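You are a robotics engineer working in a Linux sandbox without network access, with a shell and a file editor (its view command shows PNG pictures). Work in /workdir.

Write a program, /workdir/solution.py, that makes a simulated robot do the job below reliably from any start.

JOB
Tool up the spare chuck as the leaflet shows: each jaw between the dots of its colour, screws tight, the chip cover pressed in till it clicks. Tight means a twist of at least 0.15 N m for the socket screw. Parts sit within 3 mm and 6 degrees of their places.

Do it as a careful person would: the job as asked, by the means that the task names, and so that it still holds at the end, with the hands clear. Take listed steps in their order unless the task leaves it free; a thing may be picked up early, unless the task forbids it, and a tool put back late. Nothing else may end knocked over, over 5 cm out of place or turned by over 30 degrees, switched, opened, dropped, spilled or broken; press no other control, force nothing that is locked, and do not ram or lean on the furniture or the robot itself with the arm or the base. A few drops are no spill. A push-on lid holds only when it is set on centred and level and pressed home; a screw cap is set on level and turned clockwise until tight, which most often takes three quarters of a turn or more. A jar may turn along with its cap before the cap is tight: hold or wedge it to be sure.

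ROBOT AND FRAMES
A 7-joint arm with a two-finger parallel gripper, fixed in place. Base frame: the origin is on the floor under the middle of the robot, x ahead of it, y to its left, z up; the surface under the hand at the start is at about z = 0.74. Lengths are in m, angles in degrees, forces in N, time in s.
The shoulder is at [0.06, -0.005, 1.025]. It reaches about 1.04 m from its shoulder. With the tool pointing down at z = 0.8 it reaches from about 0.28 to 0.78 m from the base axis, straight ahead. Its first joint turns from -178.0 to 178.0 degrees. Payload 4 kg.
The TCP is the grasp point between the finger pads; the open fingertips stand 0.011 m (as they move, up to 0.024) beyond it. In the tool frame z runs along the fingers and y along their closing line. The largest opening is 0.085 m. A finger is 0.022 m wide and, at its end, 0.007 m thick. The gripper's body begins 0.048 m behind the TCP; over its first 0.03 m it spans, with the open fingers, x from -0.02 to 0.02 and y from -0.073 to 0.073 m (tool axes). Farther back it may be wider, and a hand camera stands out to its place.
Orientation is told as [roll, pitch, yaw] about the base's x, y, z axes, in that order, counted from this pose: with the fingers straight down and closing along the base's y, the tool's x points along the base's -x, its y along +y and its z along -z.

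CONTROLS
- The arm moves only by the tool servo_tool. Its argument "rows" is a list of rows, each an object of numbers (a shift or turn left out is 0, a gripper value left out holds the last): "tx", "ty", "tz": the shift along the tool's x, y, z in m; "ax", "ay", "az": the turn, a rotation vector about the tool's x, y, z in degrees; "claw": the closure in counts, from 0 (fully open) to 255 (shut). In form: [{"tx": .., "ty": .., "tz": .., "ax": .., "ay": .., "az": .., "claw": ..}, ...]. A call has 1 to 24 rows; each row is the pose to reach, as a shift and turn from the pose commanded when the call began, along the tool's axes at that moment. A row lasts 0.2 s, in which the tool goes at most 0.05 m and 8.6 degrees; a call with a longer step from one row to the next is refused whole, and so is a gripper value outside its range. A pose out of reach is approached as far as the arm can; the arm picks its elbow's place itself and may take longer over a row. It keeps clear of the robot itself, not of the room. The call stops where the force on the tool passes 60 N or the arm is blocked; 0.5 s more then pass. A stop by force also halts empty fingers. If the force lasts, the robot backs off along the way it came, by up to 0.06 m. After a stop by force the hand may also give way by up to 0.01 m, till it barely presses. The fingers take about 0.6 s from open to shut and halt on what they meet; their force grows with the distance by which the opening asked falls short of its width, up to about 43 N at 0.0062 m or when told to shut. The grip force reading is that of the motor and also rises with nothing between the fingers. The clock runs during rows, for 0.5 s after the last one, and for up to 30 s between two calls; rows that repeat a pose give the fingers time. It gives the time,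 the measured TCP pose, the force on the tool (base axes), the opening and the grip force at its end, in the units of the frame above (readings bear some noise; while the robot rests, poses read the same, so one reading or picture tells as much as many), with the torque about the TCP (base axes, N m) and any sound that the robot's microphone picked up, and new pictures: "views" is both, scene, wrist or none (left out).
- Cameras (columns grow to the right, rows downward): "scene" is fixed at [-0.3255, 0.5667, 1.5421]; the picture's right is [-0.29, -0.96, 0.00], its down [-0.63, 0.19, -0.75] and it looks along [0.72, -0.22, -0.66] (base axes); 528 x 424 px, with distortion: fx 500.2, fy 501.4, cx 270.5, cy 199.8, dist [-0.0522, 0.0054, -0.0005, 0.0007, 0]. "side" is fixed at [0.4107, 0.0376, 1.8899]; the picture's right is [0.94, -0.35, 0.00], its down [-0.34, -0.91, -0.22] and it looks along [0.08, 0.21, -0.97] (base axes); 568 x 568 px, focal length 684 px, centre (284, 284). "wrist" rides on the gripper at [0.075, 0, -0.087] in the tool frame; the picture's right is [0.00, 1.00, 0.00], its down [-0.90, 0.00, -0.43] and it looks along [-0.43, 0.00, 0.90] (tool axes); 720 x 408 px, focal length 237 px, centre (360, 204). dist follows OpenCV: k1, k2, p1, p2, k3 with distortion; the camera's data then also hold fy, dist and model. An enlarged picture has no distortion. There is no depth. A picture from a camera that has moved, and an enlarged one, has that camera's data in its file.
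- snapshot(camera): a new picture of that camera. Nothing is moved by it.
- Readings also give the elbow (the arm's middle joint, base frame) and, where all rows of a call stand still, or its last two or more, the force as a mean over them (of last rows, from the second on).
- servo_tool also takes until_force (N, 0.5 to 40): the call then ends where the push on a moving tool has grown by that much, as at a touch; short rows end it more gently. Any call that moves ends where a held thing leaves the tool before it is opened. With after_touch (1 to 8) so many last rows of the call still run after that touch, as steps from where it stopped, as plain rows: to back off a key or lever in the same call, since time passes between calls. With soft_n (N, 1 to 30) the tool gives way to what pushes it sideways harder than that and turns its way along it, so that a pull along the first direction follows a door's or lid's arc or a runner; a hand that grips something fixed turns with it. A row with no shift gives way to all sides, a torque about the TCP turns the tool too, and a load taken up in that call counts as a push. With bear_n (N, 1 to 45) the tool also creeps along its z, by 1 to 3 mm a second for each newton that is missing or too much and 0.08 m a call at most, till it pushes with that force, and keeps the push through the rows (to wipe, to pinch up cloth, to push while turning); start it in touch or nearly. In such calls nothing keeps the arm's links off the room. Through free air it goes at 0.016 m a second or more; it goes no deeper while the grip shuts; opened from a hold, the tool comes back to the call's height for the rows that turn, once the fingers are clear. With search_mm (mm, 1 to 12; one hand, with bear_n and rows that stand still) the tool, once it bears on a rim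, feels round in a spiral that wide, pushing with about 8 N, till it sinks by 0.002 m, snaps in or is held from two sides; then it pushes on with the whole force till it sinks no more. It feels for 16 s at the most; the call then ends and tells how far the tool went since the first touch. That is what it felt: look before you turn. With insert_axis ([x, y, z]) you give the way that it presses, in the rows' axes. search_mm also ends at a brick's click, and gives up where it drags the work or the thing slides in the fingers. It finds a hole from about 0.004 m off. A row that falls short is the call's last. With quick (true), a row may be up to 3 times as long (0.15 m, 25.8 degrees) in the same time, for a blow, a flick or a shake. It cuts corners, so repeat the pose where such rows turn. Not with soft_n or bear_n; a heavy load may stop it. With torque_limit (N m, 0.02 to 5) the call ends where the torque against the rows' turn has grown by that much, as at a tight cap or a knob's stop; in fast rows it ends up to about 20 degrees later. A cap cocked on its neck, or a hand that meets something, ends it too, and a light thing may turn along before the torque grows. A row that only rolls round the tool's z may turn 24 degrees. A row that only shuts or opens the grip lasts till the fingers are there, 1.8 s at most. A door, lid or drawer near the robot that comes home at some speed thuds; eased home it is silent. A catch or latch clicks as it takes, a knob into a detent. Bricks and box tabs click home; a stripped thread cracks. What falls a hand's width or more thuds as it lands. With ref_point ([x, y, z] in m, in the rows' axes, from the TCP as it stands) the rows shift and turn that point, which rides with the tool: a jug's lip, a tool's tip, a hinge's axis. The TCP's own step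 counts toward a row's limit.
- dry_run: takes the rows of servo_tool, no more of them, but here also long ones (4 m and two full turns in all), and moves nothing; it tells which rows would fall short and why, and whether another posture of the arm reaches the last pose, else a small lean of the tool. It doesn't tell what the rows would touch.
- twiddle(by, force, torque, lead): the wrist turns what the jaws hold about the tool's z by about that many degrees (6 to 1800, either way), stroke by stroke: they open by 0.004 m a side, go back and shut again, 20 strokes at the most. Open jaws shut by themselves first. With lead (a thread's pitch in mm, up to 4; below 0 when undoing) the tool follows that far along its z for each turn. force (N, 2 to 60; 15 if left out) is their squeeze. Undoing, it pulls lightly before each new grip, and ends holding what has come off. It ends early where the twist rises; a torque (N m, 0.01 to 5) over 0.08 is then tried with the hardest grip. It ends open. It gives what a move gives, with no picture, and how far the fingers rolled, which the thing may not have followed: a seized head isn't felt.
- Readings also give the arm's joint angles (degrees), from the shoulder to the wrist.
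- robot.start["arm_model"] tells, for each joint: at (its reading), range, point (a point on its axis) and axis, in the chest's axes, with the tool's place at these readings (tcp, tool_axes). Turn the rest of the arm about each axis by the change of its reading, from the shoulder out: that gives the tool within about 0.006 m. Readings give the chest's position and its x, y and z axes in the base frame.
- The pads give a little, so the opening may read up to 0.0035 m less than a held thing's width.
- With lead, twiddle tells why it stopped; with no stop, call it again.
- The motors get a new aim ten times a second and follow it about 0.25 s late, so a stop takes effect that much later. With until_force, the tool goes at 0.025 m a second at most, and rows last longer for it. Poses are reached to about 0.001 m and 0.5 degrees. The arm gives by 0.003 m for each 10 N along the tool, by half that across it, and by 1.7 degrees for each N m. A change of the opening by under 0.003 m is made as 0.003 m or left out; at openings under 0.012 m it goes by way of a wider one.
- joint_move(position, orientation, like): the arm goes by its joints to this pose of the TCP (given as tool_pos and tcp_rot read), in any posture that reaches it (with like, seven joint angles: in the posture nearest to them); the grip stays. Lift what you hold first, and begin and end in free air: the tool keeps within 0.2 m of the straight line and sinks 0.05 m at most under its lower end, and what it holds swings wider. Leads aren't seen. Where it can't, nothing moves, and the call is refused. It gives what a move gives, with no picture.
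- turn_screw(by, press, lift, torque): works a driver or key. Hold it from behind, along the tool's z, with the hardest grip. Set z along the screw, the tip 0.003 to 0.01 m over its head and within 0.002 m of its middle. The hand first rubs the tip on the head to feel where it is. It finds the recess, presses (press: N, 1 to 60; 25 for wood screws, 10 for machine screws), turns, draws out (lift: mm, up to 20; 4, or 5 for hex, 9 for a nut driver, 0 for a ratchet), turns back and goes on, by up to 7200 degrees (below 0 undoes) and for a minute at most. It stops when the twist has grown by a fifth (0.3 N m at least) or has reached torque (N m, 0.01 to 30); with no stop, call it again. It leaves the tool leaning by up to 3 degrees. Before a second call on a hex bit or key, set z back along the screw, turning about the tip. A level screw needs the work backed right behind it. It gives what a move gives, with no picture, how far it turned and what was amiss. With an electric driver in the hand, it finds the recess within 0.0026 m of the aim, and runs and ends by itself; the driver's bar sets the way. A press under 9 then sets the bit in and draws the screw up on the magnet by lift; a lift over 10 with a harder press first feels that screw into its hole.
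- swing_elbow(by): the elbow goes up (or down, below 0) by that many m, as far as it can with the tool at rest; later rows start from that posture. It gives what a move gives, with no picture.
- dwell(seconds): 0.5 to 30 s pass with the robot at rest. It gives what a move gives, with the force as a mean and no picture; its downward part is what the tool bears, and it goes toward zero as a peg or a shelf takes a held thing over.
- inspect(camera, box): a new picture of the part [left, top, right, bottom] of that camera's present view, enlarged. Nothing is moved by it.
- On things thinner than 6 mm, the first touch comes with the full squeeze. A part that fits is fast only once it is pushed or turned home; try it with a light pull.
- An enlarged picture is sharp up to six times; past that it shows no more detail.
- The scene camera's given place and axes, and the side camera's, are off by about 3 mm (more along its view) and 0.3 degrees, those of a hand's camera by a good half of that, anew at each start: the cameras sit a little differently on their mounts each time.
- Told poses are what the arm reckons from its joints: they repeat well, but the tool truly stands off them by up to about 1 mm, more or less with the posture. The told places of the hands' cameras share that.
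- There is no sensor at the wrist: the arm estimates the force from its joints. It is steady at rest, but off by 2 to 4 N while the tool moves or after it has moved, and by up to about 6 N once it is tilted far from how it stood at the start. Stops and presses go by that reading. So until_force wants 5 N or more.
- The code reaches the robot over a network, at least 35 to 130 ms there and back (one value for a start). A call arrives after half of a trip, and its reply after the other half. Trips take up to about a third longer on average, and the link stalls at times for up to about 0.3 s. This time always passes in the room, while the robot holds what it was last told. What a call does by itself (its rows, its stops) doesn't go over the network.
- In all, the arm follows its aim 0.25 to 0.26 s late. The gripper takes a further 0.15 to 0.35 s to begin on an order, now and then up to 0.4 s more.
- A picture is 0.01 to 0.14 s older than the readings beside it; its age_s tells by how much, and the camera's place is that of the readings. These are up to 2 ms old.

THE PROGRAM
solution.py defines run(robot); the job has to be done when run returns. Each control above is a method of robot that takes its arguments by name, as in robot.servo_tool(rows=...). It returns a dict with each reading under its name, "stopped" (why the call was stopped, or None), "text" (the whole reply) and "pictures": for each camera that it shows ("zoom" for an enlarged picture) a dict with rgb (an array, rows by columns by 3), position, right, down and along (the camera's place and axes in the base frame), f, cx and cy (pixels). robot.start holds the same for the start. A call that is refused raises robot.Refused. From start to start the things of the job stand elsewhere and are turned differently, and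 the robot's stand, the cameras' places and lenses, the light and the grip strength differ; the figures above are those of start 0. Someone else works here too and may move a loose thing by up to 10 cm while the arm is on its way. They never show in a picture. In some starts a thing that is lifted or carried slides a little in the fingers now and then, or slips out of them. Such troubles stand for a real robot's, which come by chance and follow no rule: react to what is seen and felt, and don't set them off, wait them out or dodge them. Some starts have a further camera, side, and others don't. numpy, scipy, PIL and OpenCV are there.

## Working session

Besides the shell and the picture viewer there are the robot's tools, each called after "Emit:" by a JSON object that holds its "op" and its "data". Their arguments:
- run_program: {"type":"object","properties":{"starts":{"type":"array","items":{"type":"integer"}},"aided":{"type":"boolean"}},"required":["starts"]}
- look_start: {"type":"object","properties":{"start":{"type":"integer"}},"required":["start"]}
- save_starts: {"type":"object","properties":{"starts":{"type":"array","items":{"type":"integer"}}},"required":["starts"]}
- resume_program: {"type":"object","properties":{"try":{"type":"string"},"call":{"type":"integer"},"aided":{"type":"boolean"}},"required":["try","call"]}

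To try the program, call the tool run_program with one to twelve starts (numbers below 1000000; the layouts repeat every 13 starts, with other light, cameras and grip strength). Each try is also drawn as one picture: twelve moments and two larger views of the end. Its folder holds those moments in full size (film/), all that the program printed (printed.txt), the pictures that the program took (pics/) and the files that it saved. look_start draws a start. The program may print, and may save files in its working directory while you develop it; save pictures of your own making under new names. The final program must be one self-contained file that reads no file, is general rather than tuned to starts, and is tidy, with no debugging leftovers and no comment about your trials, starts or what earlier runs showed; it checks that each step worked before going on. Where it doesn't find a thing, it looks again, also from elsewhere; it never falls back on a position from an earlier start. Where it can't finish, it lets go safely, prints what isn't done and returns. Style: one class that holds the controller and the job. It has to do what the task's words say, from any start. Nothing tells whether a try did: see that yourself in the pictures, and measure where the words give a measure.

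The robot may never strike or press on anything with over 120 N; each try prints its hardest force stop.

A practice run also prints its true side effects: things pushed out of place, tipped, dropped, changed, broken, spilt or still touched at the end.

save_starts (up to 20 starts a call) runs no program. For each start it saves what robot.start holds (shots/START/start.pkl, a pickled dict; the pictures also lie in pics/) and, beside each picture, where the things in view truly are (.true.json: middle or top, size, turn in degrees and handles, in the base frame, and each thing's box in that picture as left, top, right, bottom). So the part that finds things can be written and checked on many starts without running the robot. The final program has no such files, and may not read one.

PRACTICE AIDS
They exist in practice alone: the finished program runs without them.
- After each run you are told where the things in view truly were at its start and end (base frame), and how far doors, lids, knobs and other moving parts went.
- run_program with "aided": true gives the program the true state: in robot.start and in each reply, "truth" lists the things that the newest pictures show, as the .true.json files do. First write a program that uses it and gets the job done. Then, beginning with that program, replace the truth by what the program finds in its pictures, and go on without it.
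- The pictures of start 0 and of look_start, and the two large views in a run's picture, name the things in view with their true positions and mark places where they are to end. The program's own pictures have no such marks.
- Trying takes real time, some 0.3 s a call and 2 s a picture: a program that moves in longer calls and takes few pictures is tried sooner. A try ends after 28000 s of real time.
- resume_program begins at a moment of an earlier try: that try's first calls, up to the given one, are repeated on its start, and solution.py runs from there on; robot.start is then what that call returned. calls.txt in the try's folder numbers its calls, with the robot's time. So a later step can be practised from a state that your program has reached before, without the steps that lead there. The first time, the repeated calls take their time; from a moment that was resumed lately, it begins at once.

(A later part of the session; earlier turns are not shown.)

```bash
cd /workdir && cat src/d_motion.py src/e_plan.py
```

```text
    # ------------------------------------------------------------ the arm

    def read(self, reply):
        self.reply = reply
        self.tool = pose(reply["tool_pos"], *reply["tcp_rot"]) @ TOOL_DOWN
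        return reply

    def joints(self, tools):
        """Joint angles with the elbow on top, for one tool pose or many, and whether the arm is at ease there."""
        upper, fore, hand = self.links
        tools = np.reshape(tools, (-1, 4, 4))
        wrist = tools[:, :3, 3] - hand * tools[:, :3, 2] - self.shoulder
        span = norm(wrist, axis=1)
        bend = np.arccos(((span ** 2 - upper ** 2 - fore ** 2) / (2 * upper * fore)).clip(-1, 1))
        lift = np.arccos(wrist[:, 2] / span) - np.arctan2(fore * np.sin(bend), upper + fore * np.cos(bend))
        base = np.arctan2(wrist[:, 1], wrist[:, 0])
        forearm = Rotation.from_euler("ZY", np.c_[base, lift + bend]).as_matrix()
        rest = forearm.transpose(0, 2, 1) @ tools[:, :3, :3]
        angles = np.degrees(np.c_[base, lift, 0 * base, bend, -np.arctan2(rest[:, 1, 2], rest[:, 0, 2]),
                                  np.arccos(rest[:, 2, 2].clip(-1, 1)), np.arctan2(rest[:, 2, 1], rest[:, 2, 0])])
        low, high = (-102, -100, -1, 20, -100, 18, -160), (102, 110, 1, 138, 100, 110, 160)
        return angles, ((angles > low) & (angles < high)).all(1)

    def posture(self, angles):
        """The tool pose at these joint angles, with the elbow on top."""
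        base, lift, _, bend, roll, nod, turn = angles
        frame = pose(self.shoulder, pitch=lift, yaw=base)
        upper, fore, hand = (length * UP for length in self.links)
        frame = frame @ pose(upper, pitch=bend) @ pose(fore, pitch=nod, yaw=-roll)
        return frame @ pose(hand, yaw=180 - turn)

    def within_reach(self, tool, inward=0.0):
        """The pose, drawn toward the robot by this much, or by as much as the arm needs to reach it."""
        wrist = tool[:3, 3] - self.links[2] * tool[:3, 2] - self.shoulder
        longest = np.sqrt(max(0.04, (0.98 * sum(self.links[:2])) ** 2 - wrist[2] ** 2))
        return shifted(tool, -along(heading(wrist)) * max(inward, norm(wrist[:2]) - longest))

    def send(self, poses, claws=None, start=None, **options):
        """One servo call through these poses. start is the pose last commanded, where that is known."""
        back = inv(self.tool if start is None else start)
        rows = [dict(zip(("tx", "ty", "tz", "ax", "ay", "az"), np.r_[step[:3, 3], turn_of(step)].tolist()))
                for step in back @ np.array(poses)]
        for index, counts in (claws or {}).items():
            rows[index]["claw"] = counts
        return self.read(self.robot.servo_tool(rows=rows, **options))

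    def follow(self, corners, step=0.045, opening=None, **options):
        """Moves along straight lines through these poses and comes to rest. False if it was stopped."""
        path, start = [self.tool], self.tool
        for corner in corners:
            first = path[-1]
            move = inv(first) @ corner
            count = int(max(norm(move[:3, 3]) / step, norm(turn_of(move)) / 8.3)) + 1
            path += [first @ twisted(move[:3, 3] * k / count, turn_of(move) * k / count) for k in range(1, count + 1)]
        path = path[1:] + path[-1:]
        for index in range(0, len(path), 21):
            stretch = path[index:index + 21]
            if self.send(stretch, None if opening is None else {0: claw(opening)}, start, **options)["stopped"]:
                return False
            start = stretch[-1]
        return True

    def set_fingers(self, opening):
        return self.read(self.robot.servo_tool(rows=[{"claw": claw(opening)}]))["opening"]

    def bear(self, force, rows=3, **options):
        """Pushes straight down with this force."""
        down = (-self.tool[2, :3]).tolist()
        return self.read(self.robot.servo_tool(rows=[{}] * rows, bear_n=force, insert_axis=down, **options))

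    def ease(self):
        """Takes the push off whatever the tool bears on."""
        for _ in range(3):
            push = self.reply["wrist_force"][2]
            if push < 6:
                return
            self.follow([shifted(self.tool, UP * min(0.008, (push - 2) * 0.4 * MM))])

    # ------------------------------------------------------------ keeping clear

    @staticmethod
    def room(tool, boxes, things):
        """The gap between the hand's boxes and some placed shapes, up to 0.03 m."""
        centres, halves = boxes.mean(1), np.ptp(boxes, axis=1) / 2
        corners = apply(tool, box_corners(boxes))
        gap = 0.03
        for form, at in things:
            into_hand = inv(tool) @ at
            near = norm((np.abs(apply(into_hand, form.middle) - centres) - halves).clip(0), axis=1) < form.radius + gap
            if near.any():
                points = apply(into_hand, form.points)[:, None]
                gap = min(gap, (np.abs(points - centres[near]) - halves[near]).max(2).min(),
                          distance(form, apply(inv(at), corners[near].reshape(-1, 3))).min())
        return gap

    def burden(self, opening=None):
        """The boxes of the hand and of what it holds."""
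        boxes = hand_boxes(self.reply["opening"] if opening is None else opening)
        if self.held is None:
            return boxes
        corners = apply(self.held.hold, self.held.form.every)
        return np.vstack([boxes, [(corners.min(0), corners.max(0))]])

    def route(self, goal, boxes):
        """Poses that lead to the goal: up, across on a way that is free of the known things, and down."""
        things = self.obstacles()
        corners = box_corners(boxes).reshape(-1, 3)
        best = (-1, None)
        for level, inward in sorted(product((0.06, 0.09, 0.115, 0.14, 0.18, 0.29), (0, 0.08, 0.16)), key=sum):
            ends = [self.within_reach(shifted(end, UP * max(0, self.bench + level - apply(end, corners)[:, 2].min())),
                                      inward) for end in (self.tool, goal)]
            first, last = self.joints(ends)[0]
            first[6] += 360 * round((self.reply["joint angles"][6] - first[6]) / 360)
            fine = [self.posture(first + (last - first) * share) for share in np.linspace(0, 1, 9)]
            steps = [inv(a) @ b for a, b in zip(fine, fine[1:])]
            count = int(8 * max(max(norm(step[:3, 3]) / 0.042, norm(turn_of(step)) / 7.9) for step in steps)) + 1
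            path = []
            for share in np.linspace(0, 1, count + 1):
                tool = self.posture(first + (last - first) * share)
                tool[2, 3] = (1 - share) * ends[0][2, 3] + share * ends[1][2, 3]
                tool[2, 3] += max(0, self.bench + level - apply(tool, corners)[:, 2].min())
                path.append(self.within_reach(tool))
            gap = min(self.room(tool, boxes, things) for tool in path)
            for end, top in ((self.tool, path[0]), (goal, path[-1])):
                legs = [shifted(end, (top - end)[:3, 3] * share) for share in (0.15, 0.3, 0.5, 0.75)]
                if min(self.room(tool, boxes, things) for tool in legs) < min(0.004, self.room(end, boxes, things) - MM):
                    gap = min(gap, 0)
            best = max(best, (gap, path), key=lambda option: option[0])
            if gap > 0.018:
                break
        if best[0] < 0.003:
            raise RuntimeError("there is no free way for the hand")
        moves = [tool for tool, before in zip(best[1], [self.tool] + best[1]) if np.abs(tool - before).max() > MM]
        return moves + [goal]

    def go(self, goal, opening=None):
        """Travels to a pose in free air."""
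        wrist = self.tool[:3, 3] - self.links[2] * self.tool[:3, 2] - self.shoulder
        if abs((self.reply["elbow"] - self.shoulder) @ along(heading(wrist) + 90)) > 0.07:
            self.read(self.robot.swing_elbow(by=0.3))
        widest = None if opening is None else max(opening, self.reply["opening"])
        arrived = self.follow(self.route(goal, self.burden(widest)), 0.025 if self.held else 0.045, opening)
        self.check_hold()
        if not arrived or norm((self.tool - goal)[:3, 3]) > 0.015 or norm(turn_of(inv(goal) @ self.tool)) > 5:
            raise RuntimeError("the arm did not arrive: " + str(self.reply["stopped"]))

    def align(self, goal, point):
        """Brings a point that rides with the tool exactly to its place, taking up the joints' play from one side."""
        lead = 0.002 * along(heading(goal[:3, 3] - self.shoulder) + 90) + 0.005 * UP
        self.follow([shifted(goal, lead)])
        for share in (0.5, 0):
            self.follow([shifted(self.tool, apply(goal, point) + share * lead - apply(self.tool, point))])

    # ------------------------------------------------------------ looking

    def picture(self, box):
        reply = self.robot.inspect(camera="wrist", box=[int(side) for side in box])
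        return self.develop(reply["pictures"]["zoom"], self.tool, self.reply["opening"])

    def look(self, point, radius):
        """An enlarged picture of what lies within a radius of a point."""
        local = apply(inv(self.tool @ self.mount), point)
        half = np.clip(CAMERA_FOCAL * radius / local[2], 34, 204) * CAMERA_SIZE / CAMERA_SIZE[1]
        centre = np.clip(local[:2] / local[2] * CAMERA_FOCAL + CAMERA_SIZE / 2, half, CAMERA_SIZE - half)
        return self.picture(np.r_[centre - half, centre + half])

    def view_from(self, point, height, yaw, offset=0.03):
        """Moves to where the camera sees a point from above, with the hand turned as near to this yaw as it can."""
        boxes, things = hand_boxes(FULL_OPENING), self.obstacles()
        for turn, rise in product(sorted(range(-180, 180, 20), key=abs), (0, 0.06, 0.14)):
            tool = pose(point + (height + rise) * UP, yaw=yaw + turn) @ TOOL_DOWN @ pose((-offset, 0, 0))
            tool = self.within_reach(tool)
            if self.joints(tool)[1][0] and self.room(tool, boxes, things) > 0.02:
                return self.go(tool, FULL_OPENING)
        raise RuntimeError("there is no place to look from")

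    def yaw(self):
        """The hand's present turn about the vertical."""
        return heading(self.tool[:3, 1]) - 90

    def circle_chuck(self, radius=0.115):
        """Pictures of the chuck from all round."""
        centre, views = self.chuck[:3, 3], []
        for index, turn in enumerate(range(-150, 151, 60)):
            self.view_from(centre, 0.1 + 0.03 * (index % 2), heading(centre - self.shoulder) + 180 + turn, 0.055)
            views.append(self.look(centre - 0.01 * UP, radius))
        return views

    def circle_point(self, point):
        """Pictures of the bench round a point, from three sides."""
        point, views = np.r_[point[:2], self.bench + 0.02], []
        for turn in (-110, 0, 110):
            self.view_from(point, 0.15, heading(point - self.shoulder) + 180 + turn, 0.04)
            views.append(self.look(point, 0.11))
        return views

    def sweep(self, azimuths, radius=0.58):
        """Pictures of the bench from a high arc round the robot."""
        views = []
        for azimuth in (azimuth for azimuth in azimuths if abs(azimuth) < 97):
            place = np.r_[self.shoulder[:2], self.bench + 0.31] + radius * along(azimuth)
            self.go(self.within_reach(pose(place, yaw=azimuth - 90) @ TOOL_DOWN), FULL_OPENING)
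            views.append(self.picture((130, 0, 630, 283)))
        return views

    def review(self, views):
        """Brings the list of loose parts up to date with some pictures; returns the parts that they show."""
        found = []
        for part in sorted((part for view in views for part in self.detect(view)), key=lambda part: -part.score):
            if not any(clash(part, other) for other in found):
                found.append(part)
        blockers = self.obstacles(loose=False)

        def gone(part):
            shows = [view for view in views if self.in_sight(view, apply(part.at, part.form.every), blockers).all()]
            return any(clash(part, other) for other in found) or any(
                view.colours["wood"][self.silhouette(view, [(part.form, part.at)])].mean() > 0.85 for view in shows)
        self.loose = found + [part for part in self.loose if not gone(part)]
        return found

    def survey(self):
        """Finds the chuck, the other fixed things and the parts, and calibrates the camera on the chuck."""
        scene = self.robot.start["pictures"]["scene"]
        watched = scene["position"] + scene["along"] * (BENCH - scene["position"][2]) / scene["along"][2]
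        azimuths = heading(watched - self.shoulder) + np.arange(-48, 49, 16)
        azimuths = azimuths[::-1] if heading(self.tool[:3, 3]) > azimuths.mean() else azimuths
        views = self.sweep(azimuths)
        found = self.spot_chuck(views)
        if not found:
            views = self.sweep(range(-96, 97, 16), 0.55)
            found = self.spot_chuck(views)
        if not found:
            raise RuntimeError("the chuck was not found")
        self.chuck, self.stations = found
        self.fixtures = self.find_fixtures(views)
        self.bare_views = self.circle_chuck()
        for _ in range(2):
            self.chuck, share = self.fit(self.bare_views, CHUCK, self.chuck, (2, 2, 1.5, 0, 0, 1), self.chuck,
                                         calibrate=True)
        if share < 0.25:
            raise RuntimeError("the chuck could not be measured")
        self.bench = self.chuck[2, 3] - 0.07
        self.fixtures, self.spots = self.find_fixtures(views), self.find_spots(views)
        self.review(views)

    # ------------------------------------------------------------ choosing a grasp

    @staticmethod
    def closing_lines(at, axis):
        """The directions in which the fingers may close on an axis of a part; nearly level ones are made level."""
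        if axis is not None:
            lines = [at[:3, axis]]
        elif lean(at) < 15:
            lines = [at[:3, :3] @ along(angle) for angle in range(0, 180, 15)]
        else:
            level = along(heading(at[:3, 2]) + 90)
            lines = [Rotation.from_rotvec(roll * at[:3, 2], degrees=True).apply(level) for roll in (0, 25, -25)]
        return [along(heading(line)) if abs(line[2]) < 0.17 else line for line in lines if abs(line[2]) < 0.7]

    def grasps(self, part):
        """Ways to take a part as it lies: (cost, tool pose, width, the spot pinched in the part's frame)."""
        floor = apply(part.at, part.form.every)[:, 2].min() + 1.4 * MM
        for rank, (axis, width, first, last, reaches) in enumerate(KINDS[part.kind].grips):
            face = np.array(list(product(*(np.unique(np.linspace(*ends, 7)) for ends in zip(first, last))))) * MM
            points, width = apply(part.at, face), width * MM
            slides = [0] if axis is None and lean(part.at) < 15 else np.arange(-3, 4) * 3.5 * MM
            for line, side, tilt in product(self.closing_lines(part.at, axis), (1, -1), TILTS):
                frame = pose(points.mean(0), roll=np.degrees(np.arcsin(side * line[2])), yaw=heading(side * line) - 90)
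                frame = frame @ pose(pitch=180 + tilt)
                across, _, deep = apply(inv(frame), points).T
                height = frame[2, 3] - floor - PAD * abs(frame[2, 0]) - (width / 2 + 0.007) * abs(line[2])
                for (order, reach), slide in product(enumerate(reaches), slides):
                    depth = min(deep.min() + reach * MM, (height + slide * frame[2, 0] - order * MM) / -frame[2, 2])
                    bite = np.minimum(depth - deep, PAD - np.abs(across - slide)) / MM
                    if bite.max() > 3.6:
                        cost = (10 * rank + 7 * order + 0.4 * abs(tilt) + 2 * abs(slide) / MM + 50 * abs(line[2])
                                + 10 * max(0, 6 - bite.max()))
                        tool = shifted(frame, frame[:3, :3] @ (slide, 0, depth - fingertip(width)))
                        yield cost, tool, width, face[bite > 0].mean(0)

    def grasp_room(self, part, tool, width):
        """The cost of a grasp's tightness, and the opening to come in with; an endless cost if it is blocked."""
        others, tip = self.obstacles(but=part), fingertip(width)
        if apply(tool, box_corners(hand_boxes(width)))[..., 2].min() < self.bench + MM:
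            return np.inf, None
        for extra, spare in ((0, 0.012), (12, 0.006)):
            boxes = hand_boxes(width + spare, tip)
            gap = self.room(tool, boxes, others)
            if gap < MM or self.room(tool, boxes, [(part.form, part.at)]) < MM:
                continue
            ways = [tool @ pose((0, 0, -back)) for back in (0.015, 0.04, 0.08)]
            ways += [shifted(tool, UP * rise) for rise in (0.015, 0.035)]
            gap = min(gap, *(self.room(way, boxes, others) for way in ways))
            if gap > MM:
                return extra + 4 * max(0, 6 - gap / MM), width + spare
        return np.inf, None

    def on_chuck(self, at):
        return norm((at - self.chuck)[:2, 3]) < 0.085

    def is_seat(self, place):
        """Whether a place is one into which a part slides: on the chuck, or a hole of the holder."""
        return self.on_chuck(place) or self.holder_hole(place[:3, 3], MM) is not None

    def release_room(self, part, place, hold, width):
        """The cost of letting a part go at a place, and how far above it that must be; endless if it cannot be."""
        boxes, others = hand_boxes(width + 0.005, fingertip(width)), self.obstacles(but=part)
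        for drop in range(0, 1 + (KINDS[part.kind].drop if self.is_seat(place) else 6), 3):
            tool = shifted(place @ inv(hold), drop * MM * UP)
            gap = apply(tool, box_corners(boxes))[..., 2].min() - self.bench
            for rise in (0, 0.015, 0.04):
                gap = min(gap, self.room(shifted(tool, UP * rise), boxes, others)) if gap > 0.8 * MM else gap
            if gap > 0.8 * MM:
                return 3 * max(0, 4 - gap / MM) + 4 * drop, drop * MM
        return np.inf, 0

    def plan(self, part, places, limit, suits=lambda place: True):
        """The best grasp, under a limit of cost, that takes a part to one of these poses that suits, or None."""
        grasps = list(self.grasps(part)) if places else []
        if not grasps:
            return None
        costs, tools, widths, spots = map(np.array, zip(*grasps))
        angles, fine = self.joints(tools)
        lifted, backed = tools.copy(), tools @ pose((0, 0, -0.08))
        lifted[:, 2, 3] += 0.035
        fine &= self.joints(lifted)[1] & self.joints(backed)[1]
        costs = costs + 0.04 * np.abs(angles[:, 6] - self.reply["joint angles"][6])
        for before in self.failed:
            likeness = np.abs((tools[:, :3, :3] * before[:3, :3]).sum(1)).min(1)
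            costs += 30 * (likeness > 0.99) * (norm((tools - before)[:, :3, 3], axis=1) < 0.02)
        same = [pose(part.form.middle, *turn) @ pose(-part.form.middle) for turn in KINDS[part.kind].same]
        seats = np.array([place @ turn for place in places for turn in same])
        holds = inv(part.at) @ tools
        picks, drops = np.nonzero(fine[:, None] & (holds[:, :3, 2] @ seats[:, 2, :3].T < -0.45)
                                  & (np.abs(holds[:, :3, 1] @ seats[:, 2, :3].T) < 0.3))
        goals = seats[drops] @ holds[picks]
        if not len(goals):
            return None
        raised = goals.copy()
        raised[:, 2, 3] += 0.04
        there, fine = self.joints(goals)
        tilts = np.degrees(np.arccos(-goals[:, 2, 2].clip(-1, 1)))
        camera_low = (goals[:, 2, 0] < -0.3) & np.array([self.is_seat(seat) for seat in seats])[drops]
        totals = (costs[picks] + (0.8 + camera_low) * tilts + 1.5 * (tilts - 44).clip(0)
                  + 0.04 * np.abs(there[:, 6] - angles[picks, 6]) + 0.3 * (45 - there[:, 3]).clip(0))
        totals[~(fine & self.joints(raised)[1])] = np.inf
        best, taking, leaving, suiting = Record(cost=limit), {}, {}, {}
        for index in np.argsort(totals):
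            if totals[index] >= best.cost or len(taking) + len(leaving) > (500 if best.cost < limit else 2500):
                break
            pick, seat, which = picks[index], seats[drops[index]], drops[index] // len(same)
            if pick not in taking:
                taking[pick] = self.grasp_room(part, tools[pick], widths[pick])
            cost = totals[index] + taking[pick][0]
            if cost < best.cost and suiting.get(which, True):
                key = (goals[index].round(4) + 0.0).tobytes()
                if key not in leaving:
                    leaving[key] = self.release_room(part, seat, inv(holds[pick]), widths[pick])[0]
                if cost + leaving[key] < best.cost and which not in suiting:
                    suiting[which] = suits(places[which])
                if cost + leaving[key] < best.cost and suiting[which]:
                    best = Record(cost=cost + leaving[key], part=part, tool=tools[pick], width=widths[pick],
                                  spot=spots[pick], opening=taking[pick][1], place=seat)
        return best if best.cost < limit else None

    def free_spots(self, part):
        """A few spots on the bench, well clear of everything else and not far from the part."""
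        others = self.obstacles(but=part)

        def merit(spot):
            gap = min(distance(form, apply(inv(at), [spot + 0.01 * UP]))[0] for form, at in others)
            return min(gap, 0.09) - 0.1 * norm(spot - middle(part)) if gap > 0.045 else -1
        spots = []
        for spot in sorted(self.spots, key=merit, reverse=True):
            if merit(spot) > -1 and all(norm(spot - other) > 0.09 for other in spots):
                spots.append(spot)
        return spots[:3]

    def detour(self, part, seat, limit):
        """A grasp that takes a part to a place from which it gets to its seat more easily, or None."""
        traits, spots = KINDS[part.kind], self.free_spots(part)
        places = [pose(spot, yaw=yaw) @ resting(part.form, *rest) for rest in traits.rests for spot in spots
                  for yaw in range(0, 1 if traits.same is ANY_YAW and rest[1] == 0 else 360, 45)]
        if part.form is SCREW:
            places += [pose(hole) for hole in self.holder_holes()
                       if all(norm((other.at[:3, 3] - hole)[:2]) > 0.03 for other in self.loose)]
        usual = resting(part.form, *traits.rests[0])[2, :3]
        halfway = [place for place in places if place[2, :3] @ usual > 0.99 or place[2, 2] > 0.99]

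        def leads_on(place, goals):
            at, part.at = part.at, place
            plan = self.plan(part, goals, limit - 20)
            part.at = at
            return plan is not None
        return (self.plan(part, places, limit + 60, lambda place: leads_on(place, [seat]))
                or self.plan(part, places, limit + 60, lambda place: leads_on(place, halfway)))

    def best_plan(self, parts, seat, near=None):
        """The best way to get one of these parts to a seat, straight or by a detour; None if there is none."""
        for limit, straight in product((EASY, np.inf), (True, False)):
            plans = [self.plan(part, [seat], limit) if straight else self.detour(part, seat, limit) for part in parts]
            plans = [plan for plan in plans if plan]
            if plans:
                return min(plans, key=lambda plan: plan.cost - 40 * plan.part.score
                           + (0 if near is None else 500 * norm(middle(plan.part) - near)))
        return None
```

```bash
cd /workdir && cat src/z_dev.py off.py tw2.py; cat build.py; ls
```

```text
# ================================================================ development layer
import sys, pickle, time, traceback, os
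np.set_printoptions(precision=4, suppress=True, linewidth=200)
DEV = __DEV__
FORMS = {id(v): k for k, v in list(globals().items()) if isinstance(v, Record) and hasattr(v, "planes")}


class Spy:
    def __init__(self, robot):
        self.inner, self.start, self.Refused, self.n, self.t = robot, robot.start, robot.Refused, DEV.get("call", 0), 0.0
        self.truth = robot.start.get("truth", [])
        self.log = open("trace.txt", "w", buffering=1)
        self.peak = 0

    def __getattr__(self, name):
        def call(**kw):
            self.n += 1
            try:
                r = getattr(self.inner, name)(**kw)
            except self.Refused as e:
                print(self.n, name, "REFUSED", e, file=self.log)
                raise
            self.t = r.get("time", self.t)
            if r.get("truth"):
                self.truth = r["truth"]
            short = {k: (len(v) if k == "rows" else v) for k, v in kw.items() if k not in ("insert_axis", "like")}
            extra = [l for l in r.get("text", "").split("\n") if not l.startswith(("time", "tool_pos", "tcp_rot", "wrist_force", "ft_torque", "opening", "grip_force", "joint", "elbow", "chest", "truth"))]
            print(self.n, name, short, "t", r.get("time"), np.round(r.get("tool_pos", []), 4), np.round(r.get("tcp_rot", []), 1), "F", r.get("wrist_force"), "Tz", r.get("ft_torque", [0, 0, 0])[2], "op", r.get("opening"), "g", r.get("grip_force"), "STOP " + str(r["stopped"]) if r.get("stopped") else "", " ".join(extra)[:200] if name != "inspect" else "", "q", np.round(r.get("joint angles", [])).astype(int), file=self.log)
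            return r
        return call


def short(a):
    if isinstance(a, np.ndarray):
        if a.shape == (4, 4):
            return "<%s %s>" % (np.round(a[:3, 3], 4), np.round(Rotation.from_matrix(a[:3, :3]).as_euler("xyz", degrees=True), 1))
        return str(np.round(a, 4))
    if isinstance(a, Record):
        if hasattr(a, "planes"):
            return FORMS.get(id(a), "?")
        if hasattr(a, "name"):
            return a.name
        if hasattr(a, "kind"):
            return "%s@%s/l%d/s%.2f" % (a.kind, np.round(middle(a), 4), lean(a.at), getattr(a, "score", 0))
        if hasattr(a, "tool") and hasattr(a, "part"):
            return "plan(%s cost %.0f tilt %.0f open %.3f tool %s)" % (short(a.part), a.cost, lean(a.tool), a.opening, short(a.tool))
        return "view"
    if isinstance(a, (list, tuple)):
        return "[" + ", ".join(short(x) for x in a) + "]"
    return "%.3f" % a if isinstance(a, float) else str(a)


class Dev(ChuckSetter):
    depth = 0

    def say(self, *a):
        print("%4d %6.1f %s" % (self.robot.n, self.robot.t, "  " * self.depth), *a)

    def picture(self, box):
        reply = self.robot.inspect(camera="wrist", box=[int(side) for side in box])
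        pic = reply["pictures"]["zoom"]
        view = self.develop(pic, self.tool, self.reply["opening"])
        view.rgb, view.n = pic["rgb"], self.robot.n
        small = {k: v for k, v in pic.items() if k != "rgb"}
        small["png"] = cv2.imencode(".png", pic["rgb"])[1]
        with open("views.pkl", "ab") as f:
            pickle.dump(dict(n=view.n, pic=small, tool=self.tool, opening=self.reply["opening"], mount=self.mount, truth=self.robot.truth,
                             who=[fr.name for fr in traceback.extract_stack() if fr.name != "outer"][-6:-1], state=self.state()), f)
        return view

    def draw(self, view, things, tag, blockers=()):
        im = view.rgb[..., ::-1].copy()
        for form, at in things:
            for u, w in self.project(view, self.outline(view, form, at, blockers)[0]):
                cv2.circle(im, (int(u * 16), int(w * 16)), 14, (0, 255, 0), -1, cv2.LINE_AA, 4)
        os.makedirs("ov", exist_ok=True)
        cv2.imwrite("ov/%04d_%s.jpg" % (view.n, tag), im)

    def fit(self, views, form, guess, slack, axes=None, blockers=(), calibrate=False):
        at, share = super().fit(views, form, guess, slack, axes, blockers, calibrate)
        who = sys._getframe(1).f_code.co_name
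        if who not in ("confirm", "<listcomp>", "best_fit", "spot_chuck"):
            ax = pose(apply(guess, form.middle)) if axes is None else axes
            move = inv(ax) @ at @ inv(guess) @ ax
            self.say("fit", who, FORMS.get(id(form)), "share %.2f" % share, "mm", np.round(move[:3, 3] * 1000, 2), "deg", np.round(turn_of(move), 2))
            if who != "hunt": self.draw(views[0], [(form, at)], who + "_" + FORMS.get(id(form), ""), blockers)
        return at, share

    def detect(self, view):
        parts = super().detect(view)
        self.draw(view, [(p.form, p.at) for p in parts], "detect")
        return parts

    def state(self):
        def pack(p):
            return None if p is None else dict(vars(p), form=FORMS[id(p.form)])
        d = {k: v for k, v in vars(self).items() if k not in ("robot", "reply", "tool", "depth", "bare_views")}
        d["bare"] = [v.n for v in self.bare_views]
        for k in ("steps", "loose"):
            d[k] = [pack(p) for p in d[k]]
        d["held"] = pack(d["held"])
        d["fixtures"] = [(FORMS[id(f)], at) for f, at in d["fixtures"]]
        return d

    def restore(self, d):
        def unpack(p):
            return None if p is None else Record(**dict(p, form=globals()[p["form"]]))
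        d = dict(d)
        d.pop("bare")
        for k in ("steps", "loose"):
            d[k] = [unpack(p) for p in d[k]]
        d["held"] = unpack(d["held"])
        d["fixtures"] = [(globals()[f], at) for f, at in d["fixtures"]]
        vars(self).update(d)
        for e in pickle.loads(DEV["bare"]) if DEV.get("bare") else []:
            self.bare_views.append(self.develop(dict(e["pic"], rgb=cv2.imdecode(e["pic"]["png"], 1)), e["tool"], e["opening"]))
            self.bare_views[-1].n = e["n"]

    def do(self, step):
        with open("states.pkl", "ab") as f:
            pickle.dump((self.robot.n, step.name, self.state()), f)
        return super().do(step)

    def colour_share(self, *a):
        share = super().colour_share(*a)
        self.say("colour %.2f" % share)
        return share

    if DEV.get("notight"):
        def tighten(self, screw, *a):
            pass


def traced(name):
    inner = getattr(Dev, name)

    def outer(self, *a, **k):
        self.say(">", name, *[short(x) for x in a if not callable(x)][:3])
        self.depth += 1
        t0 = time.process_time()
        try:
            r = inner(self, *a, **k)
        except Exception as e:
            self.depth -= 1
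            self.say("! FAIL", name, repr(e))
            raise
        self.depth -= 1
        if r is not None:
            self.say("<", name, short(r)[:900], "cpu %.1f" % (time.process_time() - t0))
        return r
    setattr(Dev, name, outer)


for _n in __TRACED__:
    if hasattr(Dev, _n):
        traced(_n)


def run(robot):
    real = sys.stdout
    sys.stdout = open("out.txt", "w", buffering=1)
    try:
        job = Dev(Spy(robot))
        if DEV.get("state"):
            job.restore(pickle.loads(DEV["state"]))
        exec(DEV.get("code", "job.work()"), dict(globals(), job=job))
        print("END", job.robot.n, job.robot.t)
    except BaseException:
        traceback.print_exc(file=sys.stdout)
    sys.stdout = real
    lines = open("out.txt").read().split("\n")
    print("\n".join(l[:150] for l in lines if l and not l[:4].strip().isdigit())[-700:])
import pickle,sys,time,numpy as np,cv2
from mont import mont
np.set_printoptions(precision=3,suppress=True,linewidth=200)
def load(files='a_geometry b_kinds c_vision d_motion e_plan f_hands g_job'):
    g={}; exec(compile(''.join(open(f'/workdir/src/{f}.py').read() for f in files.split()),'prog','exec'),g); return g
globals().update(load())
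def blank():
    s=ChuckSetter.__new__(ChuckSetter); s.mount=CAMERA_MOUNT; s.wood=np.array([.28,-.38,4.75]); s.bench=BENCH; s.chuck=None; s.fixtures=[]; s.steps=[]; s.loose=[]; s.shoulder=np.array([.06,0,1.025]); return s
def viewof(s,e,opening=.085):
    T=np.eye(4); T[:3,:3]=e['R']; T[:3,3]=e['p']; v=s.develop(e['pic'],T,opening); v.rgb=e['pic']['rgb']; return v
def overlay(s,v,things,blockers=(),k=1):
    im=cv2.resize(v.rgb[...,::-1],None,fx=k,fy=k,interpolation=cv2.INTER_CUBIC).copy()
    for f,at in things:
        for u,w in (s.project(v,s.outline(v,f,at,blockers)[0])+.5)*k-.5: cv2.circle(im,(int(u*16),int(w*16)),12,(0,255,0),-1,cv2.LINE_AA,4)
    return im
NAME={'jaw key':'jaw key','top jaw':'jaw','stop post':'stop post','socket screw':'screw','chip cover':'chip cover'}
from build import records
S0=pickle.load(open('/workdir/shots/0/start.pkl','rb'))
class R0: start=S0
def replay(run,call=10**9):
    """A controller in the state of the last step begun at or before the call, and the run's pictures by call number."""
    import glob
    run=glob.glob(f'/workdir/runs/{run}')[0]
    return restore([x for n,_,x in records(run+'/states.pkl') if n<=call][-1]),{e['n']:e for e in records(run+'/views.pkl')}
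def restore(d):
    s=ChuckSetter(R0); d=dict(d)
    un=lambda p: None if p is None else Record(**dict(p,form=globals()[p['form']]))
    for k in ('steps','loose'): d[k]=[un(p) for p in d[k]]
    d['held']=un(d['held']); d['fixtures']=[(globals()[f],at) for f,at in d['fixtures']]; vars(s).update(d)
    return s
def vw(s,e):
    pic=dict(e['pic'],rgb=cv2.imdecode(e['pic']['png'],1)); v=s.develop(pic,e['tool'],e['opening']); v.rgb=pic['rgb']; return v
PAL=dict(red=(0,0,255),orange=(0,128,255),blue=(255,0,0),yellow=(0,255,255),dark=(60,0,60),grey=(200,200,200),wood=(40,80,120),paper=(255,255,255))
def masks(v):
    im=np.zeros_like(v.rgb); im[:]=(0,90,0)
    for c in ('wood','paper','grey','dark','red','orange','blue','yellow'): im[v.colours[c]]=PAL[c]
    return im
def show(ps): return [(p.kind,middle(p).round(4).tolist(),round(lean(p.at)),round(p.match,2),round(p.share,2)) for p in ps]
import sys,glob,re
for d in sorted(glob.glob(f'/workdir/runs/{sys.argv[1]}*')):
    T={int(l.split()[0]):l for l in open(d+'/trace.txt')}
    op=lambda n: float(re.search(r' op ([\d.]+)',T[n]).group(1))*1000
    line=''
    for l in open(d+'/out.txt'):
        if '> tighten' in l:
            if line: print(line[:420])
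            n=int(l.split()[0]); line=d[-8:]+' %d g%s:'%(n,re.search(r' g ([\d.]+)',T[n+8]).group(1))
        if '> head_stands' in l:
            n=int(l.split()[0]); line+=' ['+' '.join('%d'%(op(k)*10-100) for k in range(n+1,n+6))+']'
        if '> takes_twist' in l: n0=int(l.split()[0])
        if '< takes_twist' in l:
            n=int(l.split()[0]); line+=' '+''.join('S' if 'STOP' in T[k] else '-' for k in range(n0+1,n+1) if 'torque_limit' in T[k])
    print(line[:420])
"""build.py final | dev [notight] [code=...] [state=runs/X:call]"""
import sys,pickle
def records(path):
    with open(path,'rb') as f:
        while True:
            try: yield pickle.load(f)
            except EOFError: return
if __name__=='__main__':
    src=''.join(open(f'/workdir/src/{f}.py').read() for f in 'a_geometry b_kinds c_vision d_motion e_plan f_hands g_job'.split())
    if sys.argv[1]=='dev':
        D={}
        for a in sys.argv[2:]:
            k,_,v=a.partition('='); D[k]=v or True
        if 'codefile' in D: D['code']=open(D.pop('codefile')).read()
        if 'state' in D:
            run,call=D['state'].split(':'); D['call']=int(call)
            st=[s for n,name,s in records(run+'/states.pkl') if n<=int(call)][-1]; D['state']=pickle.dumps(st)
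            if 'bare' in D:
                import cv2
                B=[e for e in records((run if D['bare'] is True else D['bare'])+'/views.pkl') if e['n'] in st['bare']]
                D['bare']=pickle.dumps([dict(n=e['n'],tool=e['tool'],opening=e['opening'],pic=dict(e['pic'],png=cv2.imencode('.jpg',cv2.imdecode(e['pic']['png'],1),[1,96])[1])) for e in B])
        T='survey review choose grip insert press_home let_go sits do tighten recover set_down search audit hunt head_stands takes_twist shows'.split()
        src+=open('/workdir/src/z_dev.py').read().replace('__DEV__',repr(D)).replace('__TRACED__',repr(T))
    compile(src,'s','exec'); open('/workdir/solution.py','w').write(src); print(len(src.split('\n')),'lines')
base.py
build.py
c1.py
colstat.py
e1.py
e2.py
ed.py
exp1.py
fails.py
fit0.py
h1.py
h2.py
h3.py
h4.py
meas.py
mont.py
o1.txt
o2.txt
off.py
p1.py
p2.py
pics
runs
seg.sh
sh1.py
sh2.py
sh3.py
shots
solution.py
src
src_013
src_017
start0
t1.py
t10.py
t11.py
t2.py
t3.py
t4.py
t5.py
t6.py
t7.py
t8.py
t9.py
truth.py
tw.py
tw2.py
w1.py
```

```bash
cd /workdir && python3 tw2.py 020
```

```text
start200 202 g32.5: [16 16 12 12 12] [23 33 33 23 16] -SS
start200 264 g32.7: [16 16 16 12 12] [16 20 27 33 27] SS
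start200 322 g32.8: [27 27 27 27 27] [27 33 27 16 23] SS
start201 194 g25.3: [28 28 28 16 16] [32 32 24 16 20] --SS
start201 256 g25.0: [32 32 32 32 32] [28 16 20 28 32] SS
start201 314 g24.8: [28 28 28 28 28] [20 20 28 32 28] SS
start202 226 g43.4: [32 32 32 32 32] [32 27 32 27 27] SS
start202 282 g42.2: [27 27 27 27 27] [27 32 27 27 32] SS
start202 357 g42.4: [27 27 27 27 27] [19 19 27 32 27] SS
start203 226 g34.5: [28 28 28 28 28] [31 28 28 31 28] [28 31 28 31 28] [28 31 28 31 28] [28 31 28 31 28] [28 31 28 31 28] [28 31 28 28 28] [28 31 28 28 31] [28 31 28 28 31] [28 31 28 28 31] [28 28 28 28 31] [28 28 28 28 31] [28 28 28 28 31] [28 28 28 28 31]
start203 999 g35.2: [31 28 31 28 31] [31 28 31 28 31] [31 28 24 24 31] SS
start203 1061 g35.1: [28 28 28 28 28] [31 28 31 28 28] [31 28 28 31 28] [28 31 28 31 28] [28 31 28 31 28] [28 31 28 31 28] [28 31 28 31 28] [28 31 28 31 28] [28 31 28 31 28] [28 31 28 31 28] [28 31 28 31 28] [28 31 28 31 28] [28 31 28 28 28] [28 31 28 28 28]
start204 195 g30.8: [12 12 12 12 16] [32 28 16 24 32] -SS
start204 256 g30.8: [28 28 28 28 28] [28 32 28 16 24] SS
start204 316 g30.4: [32 32 32 32 32] [16 16 16 24 32] -S-S
start205 232 g39.6: [15 15 15 12 12] [32 27 15 25 27] SS
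start205 289 g39.4: [15 15 15 15 15] [32 27 15 20 27] -SS
start205 380 g39.2: [12 12 12 12 12] [15 25 32 32 25] SS
start206 212 g30.6: [28 28 28 28 28] [24 16 16 28 32] SS
start206 271 g30.4: [28 16 16 16 16] [28 32 24 12 24] SS
start206 330 g31.0: [32 32 32 32 32] [24 28 32 28 16] ---SS
start207 224 g24.6: [33 33 33 33 33] [25 33 33 25 17] -SS
start207 283 g25.0: [33 33 33 33 33] [29 29 33 29 33] [29 29 33 29 33] [29 29 33 29 33] [22 29 33 29 17] SS
start207 376 g25.1: [29 29 29 29 29] [33 29 17 25 33] --SS
start208 213 g34.7: [28 28 28 28 28] [28 33 28 28 33] SS
start208 272 g34.2: [33 33 33 33 33] [28 28 33 28 33] SS
start208 348 g34.8: [28 28 28 28 28] [33 28 28 33 28] S-S
start209 225 g41.9: [28 28 28 28 24] [28 32 28 28 32] [32 28 20 20 28] SS
start209 287 g42.0: [28 28 28 28 28] [32 20 28 32 28] SS
start209 346 g41.9: [32 32 32 32 32] [24 28 32 28 20] SS
start210 302 g34.7: [17 17 12 12 12] [25 17 29 33 29] SS
start210 359 g34.6: [29 29 29 29 25] [25 29 33 25 17] S-S
start210 419 g34.9: [29 29 29 29 29] [29 33 25 17 25] SS
start211 192 g25.6: [16 16 16 16 16] [27 31 27 16 23] SS
start211 250 g25.5: [12 12 12 12 12] [31 27 16 23 31] S-S
start211 342 g25.9: [16 16 16 16 16] [23 27 31 23 12] ---S-- S-S
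```

```bash
cd /workdir && cat seg.sh; W=200 ./seg.sh 020_start203 325 420 t
```

```text
#!/bin/bash
# seg.sh run from to [o|t]
d=$(ls -d /workdir/runs/$1)
if [ "$4" != t ]; then awk -v a=$2 -v b=$3 '$1+0>=a && $1+0<=b' $d/out.txt | grep -v -e '> review' -e '> sits' -e '> fetch' -e '< fetch' -e '> choose' -e '> fit_part' -e '< fit_part' -e '< attempt' -e '> let_go' -e '< grip' | sed -e 's/  */ /g' | cut -c1-${W:-200}; fi
if [ "$4" != o ]; then awk -v a=$2 -v b=$3 '$1+0>=a && $1+0<=b' $d/trace.txt | grep -v inspect | sed -e "s/servo_tool //; s/'//g; s/  */ /g; s/mean force: [^]]*]//; s/the force on the tool changed by as much as was asked.*/FORCE/" | cut -c1-${W:-200}; fi
325 {rows: 1, quick: True} t 638.7 [ 0.7314 -0.2028 0.8623] [ 0. 0.4 154.1] F [2.2, -0.5, -0.6] Tz 0.03 op 0.0131 g 35.2 q [-10 68 36 28 -33 88 0]
326 {rows: 1} t 639.9 [ 0.7311 -0.2021 0.8623] [ -0.1 0.1 154. ] F [1.8, 1.8, -0.4] Tz -0.18 op 0.02 g 0.0  q [-10 68 36 28 -33 89 0]
327 {rows: 4} t 641.3 [ 0.7304 -0.202 0.8915] [ -0.1 0.2 154. ] F [2.0, 0.6, -0.4] Tz -0.22 op 0.02 g 0.0 q [-11 67 35 24 -32 93 -2]
328 {rows: 20} t 645.9 [ 0.7136 -0.1882 0.9091] [ 0.1 -0.2 11.9] F [0.7, -0.1, 1.1] Tz -0.07 op 0.0848 g 0.0  q [ -4 64 50 34 -44 93 -138]
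330 swing_elbow {by: 0.3} t 648.0 [ 0.7138 -0.1883 0.9094] [ 0.1 -0.2 11.9] F [0.9, 0.8, -0.1] Tz -0.09 op 0.0848 g 0.1 out of reach, approached as far as the arm can: row 1 q [ -12 61 19 33 -17 88 -1
331 {rows: 10} t 650.6 [ 0.6772 -0.1472 0.9389] [ 0.1 0.1 72.1] F [0.2, -3.1, -1.3] Tz 0.0 op 0.0848 g 0.1  q [-10 50 9 48 -7 82 -91]
333 {rows: 10} t 653.4 [ 0.623 -0.1594 0.9089] [ 0.1 -0.1 131.9] F [1.9, 1.6, -0.9] Tz -0.03 op 0.0848 g 0.0  q [-19 44 -6 66 4 70 -35]
335 {rows: 10} t 656.1 [ 0.6065 -0.211 0.9383] [ 0.1 0.3 -168.1] F [1.7, 0.6, -1.5] Tz -0.02 op 0.0848 g 0.1  q [-30 44 -19 64 14 74 25]
337 {rows: 10} t 658.9 [ 0.6429 -0.2523 0.9092] [ 0. 0. -107.9] F [0.0, 0.0, -0.8] Tz 0.03 op 0.0848 g 0.1  q [-34 54 -30 51 24 80 83]
339 {rows: 10} t 661.6 [ 0.696 -0.2408 0.9382] [ -0.2 0.3 -48.1] F [-0.3, -0.9, 0.9] Tz -0.16 op 0.0848 g 0.1  q [-27 64 -36 24 32 96 145]
341 {rows: 4} t 663.7 [ 0.7171 -0.2024 0.9348] [ 0.2 -0.3 -47.8] F [1.4, -0.1, -1.0] Tz -0.14 op 0.0848 g 0.1  q [-23 65 -36 22 32 96 142]
343 {rows: 21} t 668.8 [ 0.7197 -0.1964 0.9349] [ 0.2 0.1 147.4] F [1.7, -0.4, 0.4] Tz -0.07 op 0.0848 g 0.0 q [-20 64 -24 21 22 96 -21]
344 {rows: 18} t 673.0 [ 0.7207 -0.1916 0.9349] [ 0.1 0.1 21.9] F [1.2, 0.4, 2.5] Tz -0.03 op 0.0848 g 0.1  q [ -18 64 -8 21 7 96 -143]
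346 {rows: 21} t 678.0 [ 0.7172 -0.2029 0.9349] [ 0.1 -0.1 179. ] F [-0.4, 0.4, -1.2] Tz -0.12 op 0.0848 g 0.0 q [-21 65 -24 21 22 96 12]
347 {rows: 10} t 680.6 [ 0.7157 -0.2074 0.9348] [ 0.1 -0.1 -118. ] F [0.0, -0.3, 0.4] Tz -0.02 op 0.0848 g 0.1  q [-22 65 -29 21 26 96 74]
349 {rows: 21} t 685.7 [ 0.7155 -0.1945 0.9168] [ 0. 0. 80.9] F [1.6, -0.6, 1.1] Tz 0.01 op 0.0848 g 0.1 q [-20 62 -14 28 12 90 -86]
350 {rows: 11} t 688.5 [ 0.7137 -0.189 0.9089] [ 0. 0. 12.1] F [0.7, -2.0, 0.0] Tz -0.1 op 0.0848 g 0.1  q [ -17 61 -3 32 2 88 -152]
352 {rows: 10} t 691.2 [ 0.6775 -0.1476 0.9394] [ 0.1 0. 71.9] F [0.6, -0.6, -1.0] Tz -0.1 op 0.0848 g 0.0  q [ -19 51 -15 47 12 82 -100]
354 {rows: 10} t 693.9 [ 0.6226 -0.1587 0.9086] [ 0.1 -0.1 132. ] F [1.3, 1.3, 1.5] Tz -0.02 op 0.0848 g 0.0  q [-29 47 -29 66 22 72 -46]
356 swing_elbow {by: 0.3} t 695.8 [ 0.6228 -0.1586 0.9087] [ 0.1 -0.1 131.9] F [0.4, 1.3, -0.1] Tz -0.1 op 0.0848 g 0.0 out of reach, approached as far as the arm can: row 1 q [-18 44 -5 67 4 70 -35]
357 {rows: 10} t 698.4 [ 0.6057 -0.2113 0.9386] [ -0.1 0.2 -167.9] F [0.3, 0.2, -0.6] Tz -0.12 op 0.0848 g 0.0  q [-30 44 -19 64 13 74 25]
359 {rows: 10} t 701.1 [ 0.6435 -0.2528 0.9086] [ 0. 0. -108.1] F [0.3, 1.0, 1.1] Tz -0.09 op 0.0848 g 0.1  q [-34 55 -30 50 24 80 84]
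361 {rows: 10} t 703.8 [ 0.6969 -0.2406 0.9385] [ -0.1 0.1 -48. ] F [-0.2, -0.2, -0.9] Tz 0.11 op 0.0848 g 0.0  q [-27 64 -36 25 32 96 145]
363 {rows: 21} t 710.6 [ 0.7231 -0.1926 0.9204] [ -0.1 0.1 147.7] F [-0.2, -1.8, 3.4] Tz -0.05 op 0.0848 g 0.1 q [-20 64 -18 23 16 93 -20]
364 {rows: 14} t 714.0 [ 0.735 -0.1646 0.9094] [-0.3 -0.1 53.9] F [1.1, -0.6, 0.3] Tz -0.04 op 0.0848 g 0.1  q [ -15 65 -9 24 8 92 -114]
366 {rows: 16} t 718.0 [ 0.6873 -0.1882 0.9085] [ 0.2 0. 163.6] F [1.2, -0.3, -1.1] Tz -0.08 op 0.0848 g 0.0  q [-25 57 -26 43 22 83 -9]
368 {rows: 16} t 721.9 [ 0.715 -0.2358 0.9087] [ -0.2 0.2 -86.4] F [0.4, 0.4, 0.9] Tz -0.02 op 0.0848 g 0.0  q [-25 68 -36 19 33 96 107]
370 {rows: 20} t 726.9 [ 0.185 -0.4904 1.048 ] [ -0.1 0.2 -165.5] F [1.0, 1.0, 0.2] Tz -0.1 op 0.0848 g 0.1  q [-95 32 -34 69 17 85 78]
372 swing_elbow {by: 0.3} t 728.2 [ 0.1852 -0.4903 1.0478] [ -0.1 0.2 -165.4] F [0.4, 0.3, -0.1] Tz -0.14 op 0.0848 g 0.2 out of reach, approached as far as the arm can: row 1 q [-92 30 -28 69 14 84 8
373 {rows: 6} t 730.0 [ 0.3132 -0.4368 1.0491] [ -0.2 -0.2 -149.8] F [0.0, 0.2, -0.5] Tz -0.07 op 0.0848 g 0.1  q [-78 31 -32 69 16 85 78]
375 {rows: 6} t 731.9 [ 0.4221 -0.3488 1.0481] [ 0.3 0. -133.2] F [0.8, -0.4, 0.0] Tz -0.07 op 0.0848 g 0.0  q [-64 31 -36 70 18 84 77]
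377 swing_elbow {by: 0.3} t 733.2 [ 0.4219 -0.3489 1.0484] [ 0.3 0. -133.3] F [-0.3, 0.3, 0.4] Tz -0.07 op 0.0848 g 0.1 out of reach, approached as far as the arm can: row 1 q [-61 30 -30 70 15 83 80]
378 {rows: 6} t 735.0 [ 0.503 -0.2368 1.0485] [ 0.1 0. -117.9] F [0.6, -1.9, -0.7] Tz -0.14 op 0.0848 g 0.0  q [-47 31 -34 70 17 84 78]
380 swing_elbow {by: 0.3} t 736.4 [ 0.5028 -0.2377 1.0487] [ 0. 0. -117.5] F [-0.4, -0.7, -0.3] Tz -0.08 op 0.0848 g 0.2 out of reach, approached as far as the arm can: row 1 q [-41 29 -22 70 10 83 83
381 {rows: 6} t 738.2 [ 0.5502 -0.1046 1.049 ] [ 0. -0.1 -101.6] F [-0.8, -2.5, -1.0] Tz -0.09 op 0.0848 g 0.1  q [-27 29 -27 70 13 83 81]
383 {rows: 6} t 740.1 [0.5584 0.0331 1.0492] [ 0. 0. -85.8] F [0.5, -1.7, -0.4] Tz -0.09 op 0.0848 g 0.0  q [-14 30 -31 70 15 84 79]
385 {rows: 6} t 742.1 [0.529 0.1692 1.0489] [ -0.1 0.1 -69.3] F [0.4, 0.4, -0.2] Tz -0.2 op 0.0848 g 0.0  q [ 0 31 -35 70 17 84 78]
387 swing_elbow {by: 0.3} t 743.4 [0.5288 0.169 1.0492] [ 0. 0.1 -69.4] F [-1.2, 0.1, 0.5] Tz -0.18 op 0.0848 g 0.1 out of reach, approached as far as the arm can: row 1 q [ 3 29 -30 71 14 83 80]
388 {rows: 6} t 745.2 [0.4618 0.2919 1.0479] [ -0.1 0. -53.8] F [0.3, -0.3, 1.2] Tz -0.04 op 0.0848 g 0.0  q [ 17 30 -34 71 16 84 77]
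390 swing_elbow {by: 0.3} t 746.6 [0.462 0.2915 1.049 ] [ -0.1 0. -53.9] F [-0.3, -0.1, 0.6] Tz -0.09 op 0.0848 g 0.0 out of reach, approached as far as the arm can: row 1 q [ 22 28 -23 71 11 83 82]
391 {rows: 6} t 748.4 [0.3642 0.3905 1.0483] [ 0.3 -0.2 -37.5] F [1.7, -1.9, 1.1] Tz -0.01 op 0.0848 g 0.1  q [ 35 28 -29 72 14 82 80]
393 {rows: 21} t 755.3 [ 0.5727 -0.2745 1.0481] [ -0.2 -0.1 -117.7] F [0.4, 0.5, 0.4] Tz -0.08 op 0.0848 g 0.0 q [-30 40 -4 49 3 92 89]
394 {rows: 17} t 759.3 [ 0.1159 -0.6242 1.0501] [ -0.2 -0.2 -174.9] F [0.3, 1.1, 0.4] Tz -0.04 op 0.0848 g 0.0  q [-83 49 7 30 -5 101 92]
396 {rows: 7} t 761.4 [ 0.2808 -0.5842 1.0491] [ 0.2 -0.1 -159.4] F [0.5, -0.7, -0.3] Tz -0.19 op 0.0848 g 0.2  q [-68 48 6 32 -5 100 92]
398 {rows: 7} t 763.5 [ 0.4303 -0.5012 1.0486] [ 0.1 0. -143.1] F [-2.5, -1.0, 0.5] Tz -0.04 op 0.0848 g 0.0  q [-53 48 3 32 -2 100 92]
400 {rows: 7} t 765.6 [ 0.5547 -0.3798 1.049 ] [ -0.1 0. -127. ] F [1.2, -1.2, 0.2] Tz -0.12 op 0.0848 g 0.1  q [-38 48 0 32 0 100 91]
402 {rows: 7} t 767.8 [ 0.6381 -0.2291 1.049 ] [ -0.2 0. -111.3] F [0.9, -0.1, 0.9] Tz -0.15 op 0.0848 g 0.1  q [-22 48 -2 32 2 100 90]
404 {rows: 7} t 769.9 [ 0.6772 -0.0616 1.0487] [ 0.1 -0.2 -95.1] F [0.2, -1.3, 1.6] Tz -0.03 op 0.0848 g 0.0  q [-7 48 -5 34 4 99 89]
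406 {rows: 7} t 772.1 [0.6688 0.1118 1.0494] [ 0. 0. -79.2] F [0.3, 0.1, 0.6] Tz -0.09 op 0.0848 g 0.1  q [ 8 47 -8 34 6 99 88]
408 {rows: 7} t 774.2 [0.613 0.2742 1.0489] [ -0.1 0.1 -63.3] F [0.4, -0.9, -1.4] Tz -0.1 op 0.0848 g 0.0  q [ 23 47 -11 35 8 98 87]
410 {rows: 7} t 776.4 [0.5142 0.416 1.0486] [ 0.2 0. -46.9] F [1.2, -1.2, -0.2] Tz -0.16 op 0.0848 g 0.0  q [ 38 47 -14 36 10 98 87]
412 {rows: 21} t 783.2 [ 0.4411 -0.3146 1.0495] [ -0.1 0.1 -129. ] F [1.7, 1.3, 0.1] Tz -0.04 op 0.0848 g 0.0 q [-35 26 8 72 -4 82 94]
413 {rows: 10} t 785.8 [ 0.2055 -0.4082 1.0489] [ 0.1 0.2 -160.1] F [0.0, -1.1, 1.0] Tz 0.03 op 0.0848 g 0.0  q [-57 18 19 86 -6 78 96]
415 {rows: 5} t 787.6 [ 0.3127 -0.3539 1.0483] [ 0. -0.2 -143.9] F [-1.7, -0.3, -0.8] Tz -0.11 op 0.0848 g 0.0  q [-46 18 12 85 -4 78 94]
417 {rows: 5} t 789.3 [ 0.3991 -0.2691 1.0488] [ -0.1 -0.1 -128.1] F [-1.2, -0.3, 1.1] Tz -0.04 op 0.0848 g 0.0  q [-35 17 6 85 -2 78 92]
419 {rows: 5} t 791.0 [ 0.4584 -0.1662 1.0498] [ 0. 0.2 -111.7] F [1.1, -2.3, -0.9] Tz 0.02 op 0.0848 g 0.1  q [-24 17 -2 85 0 78 91]
```

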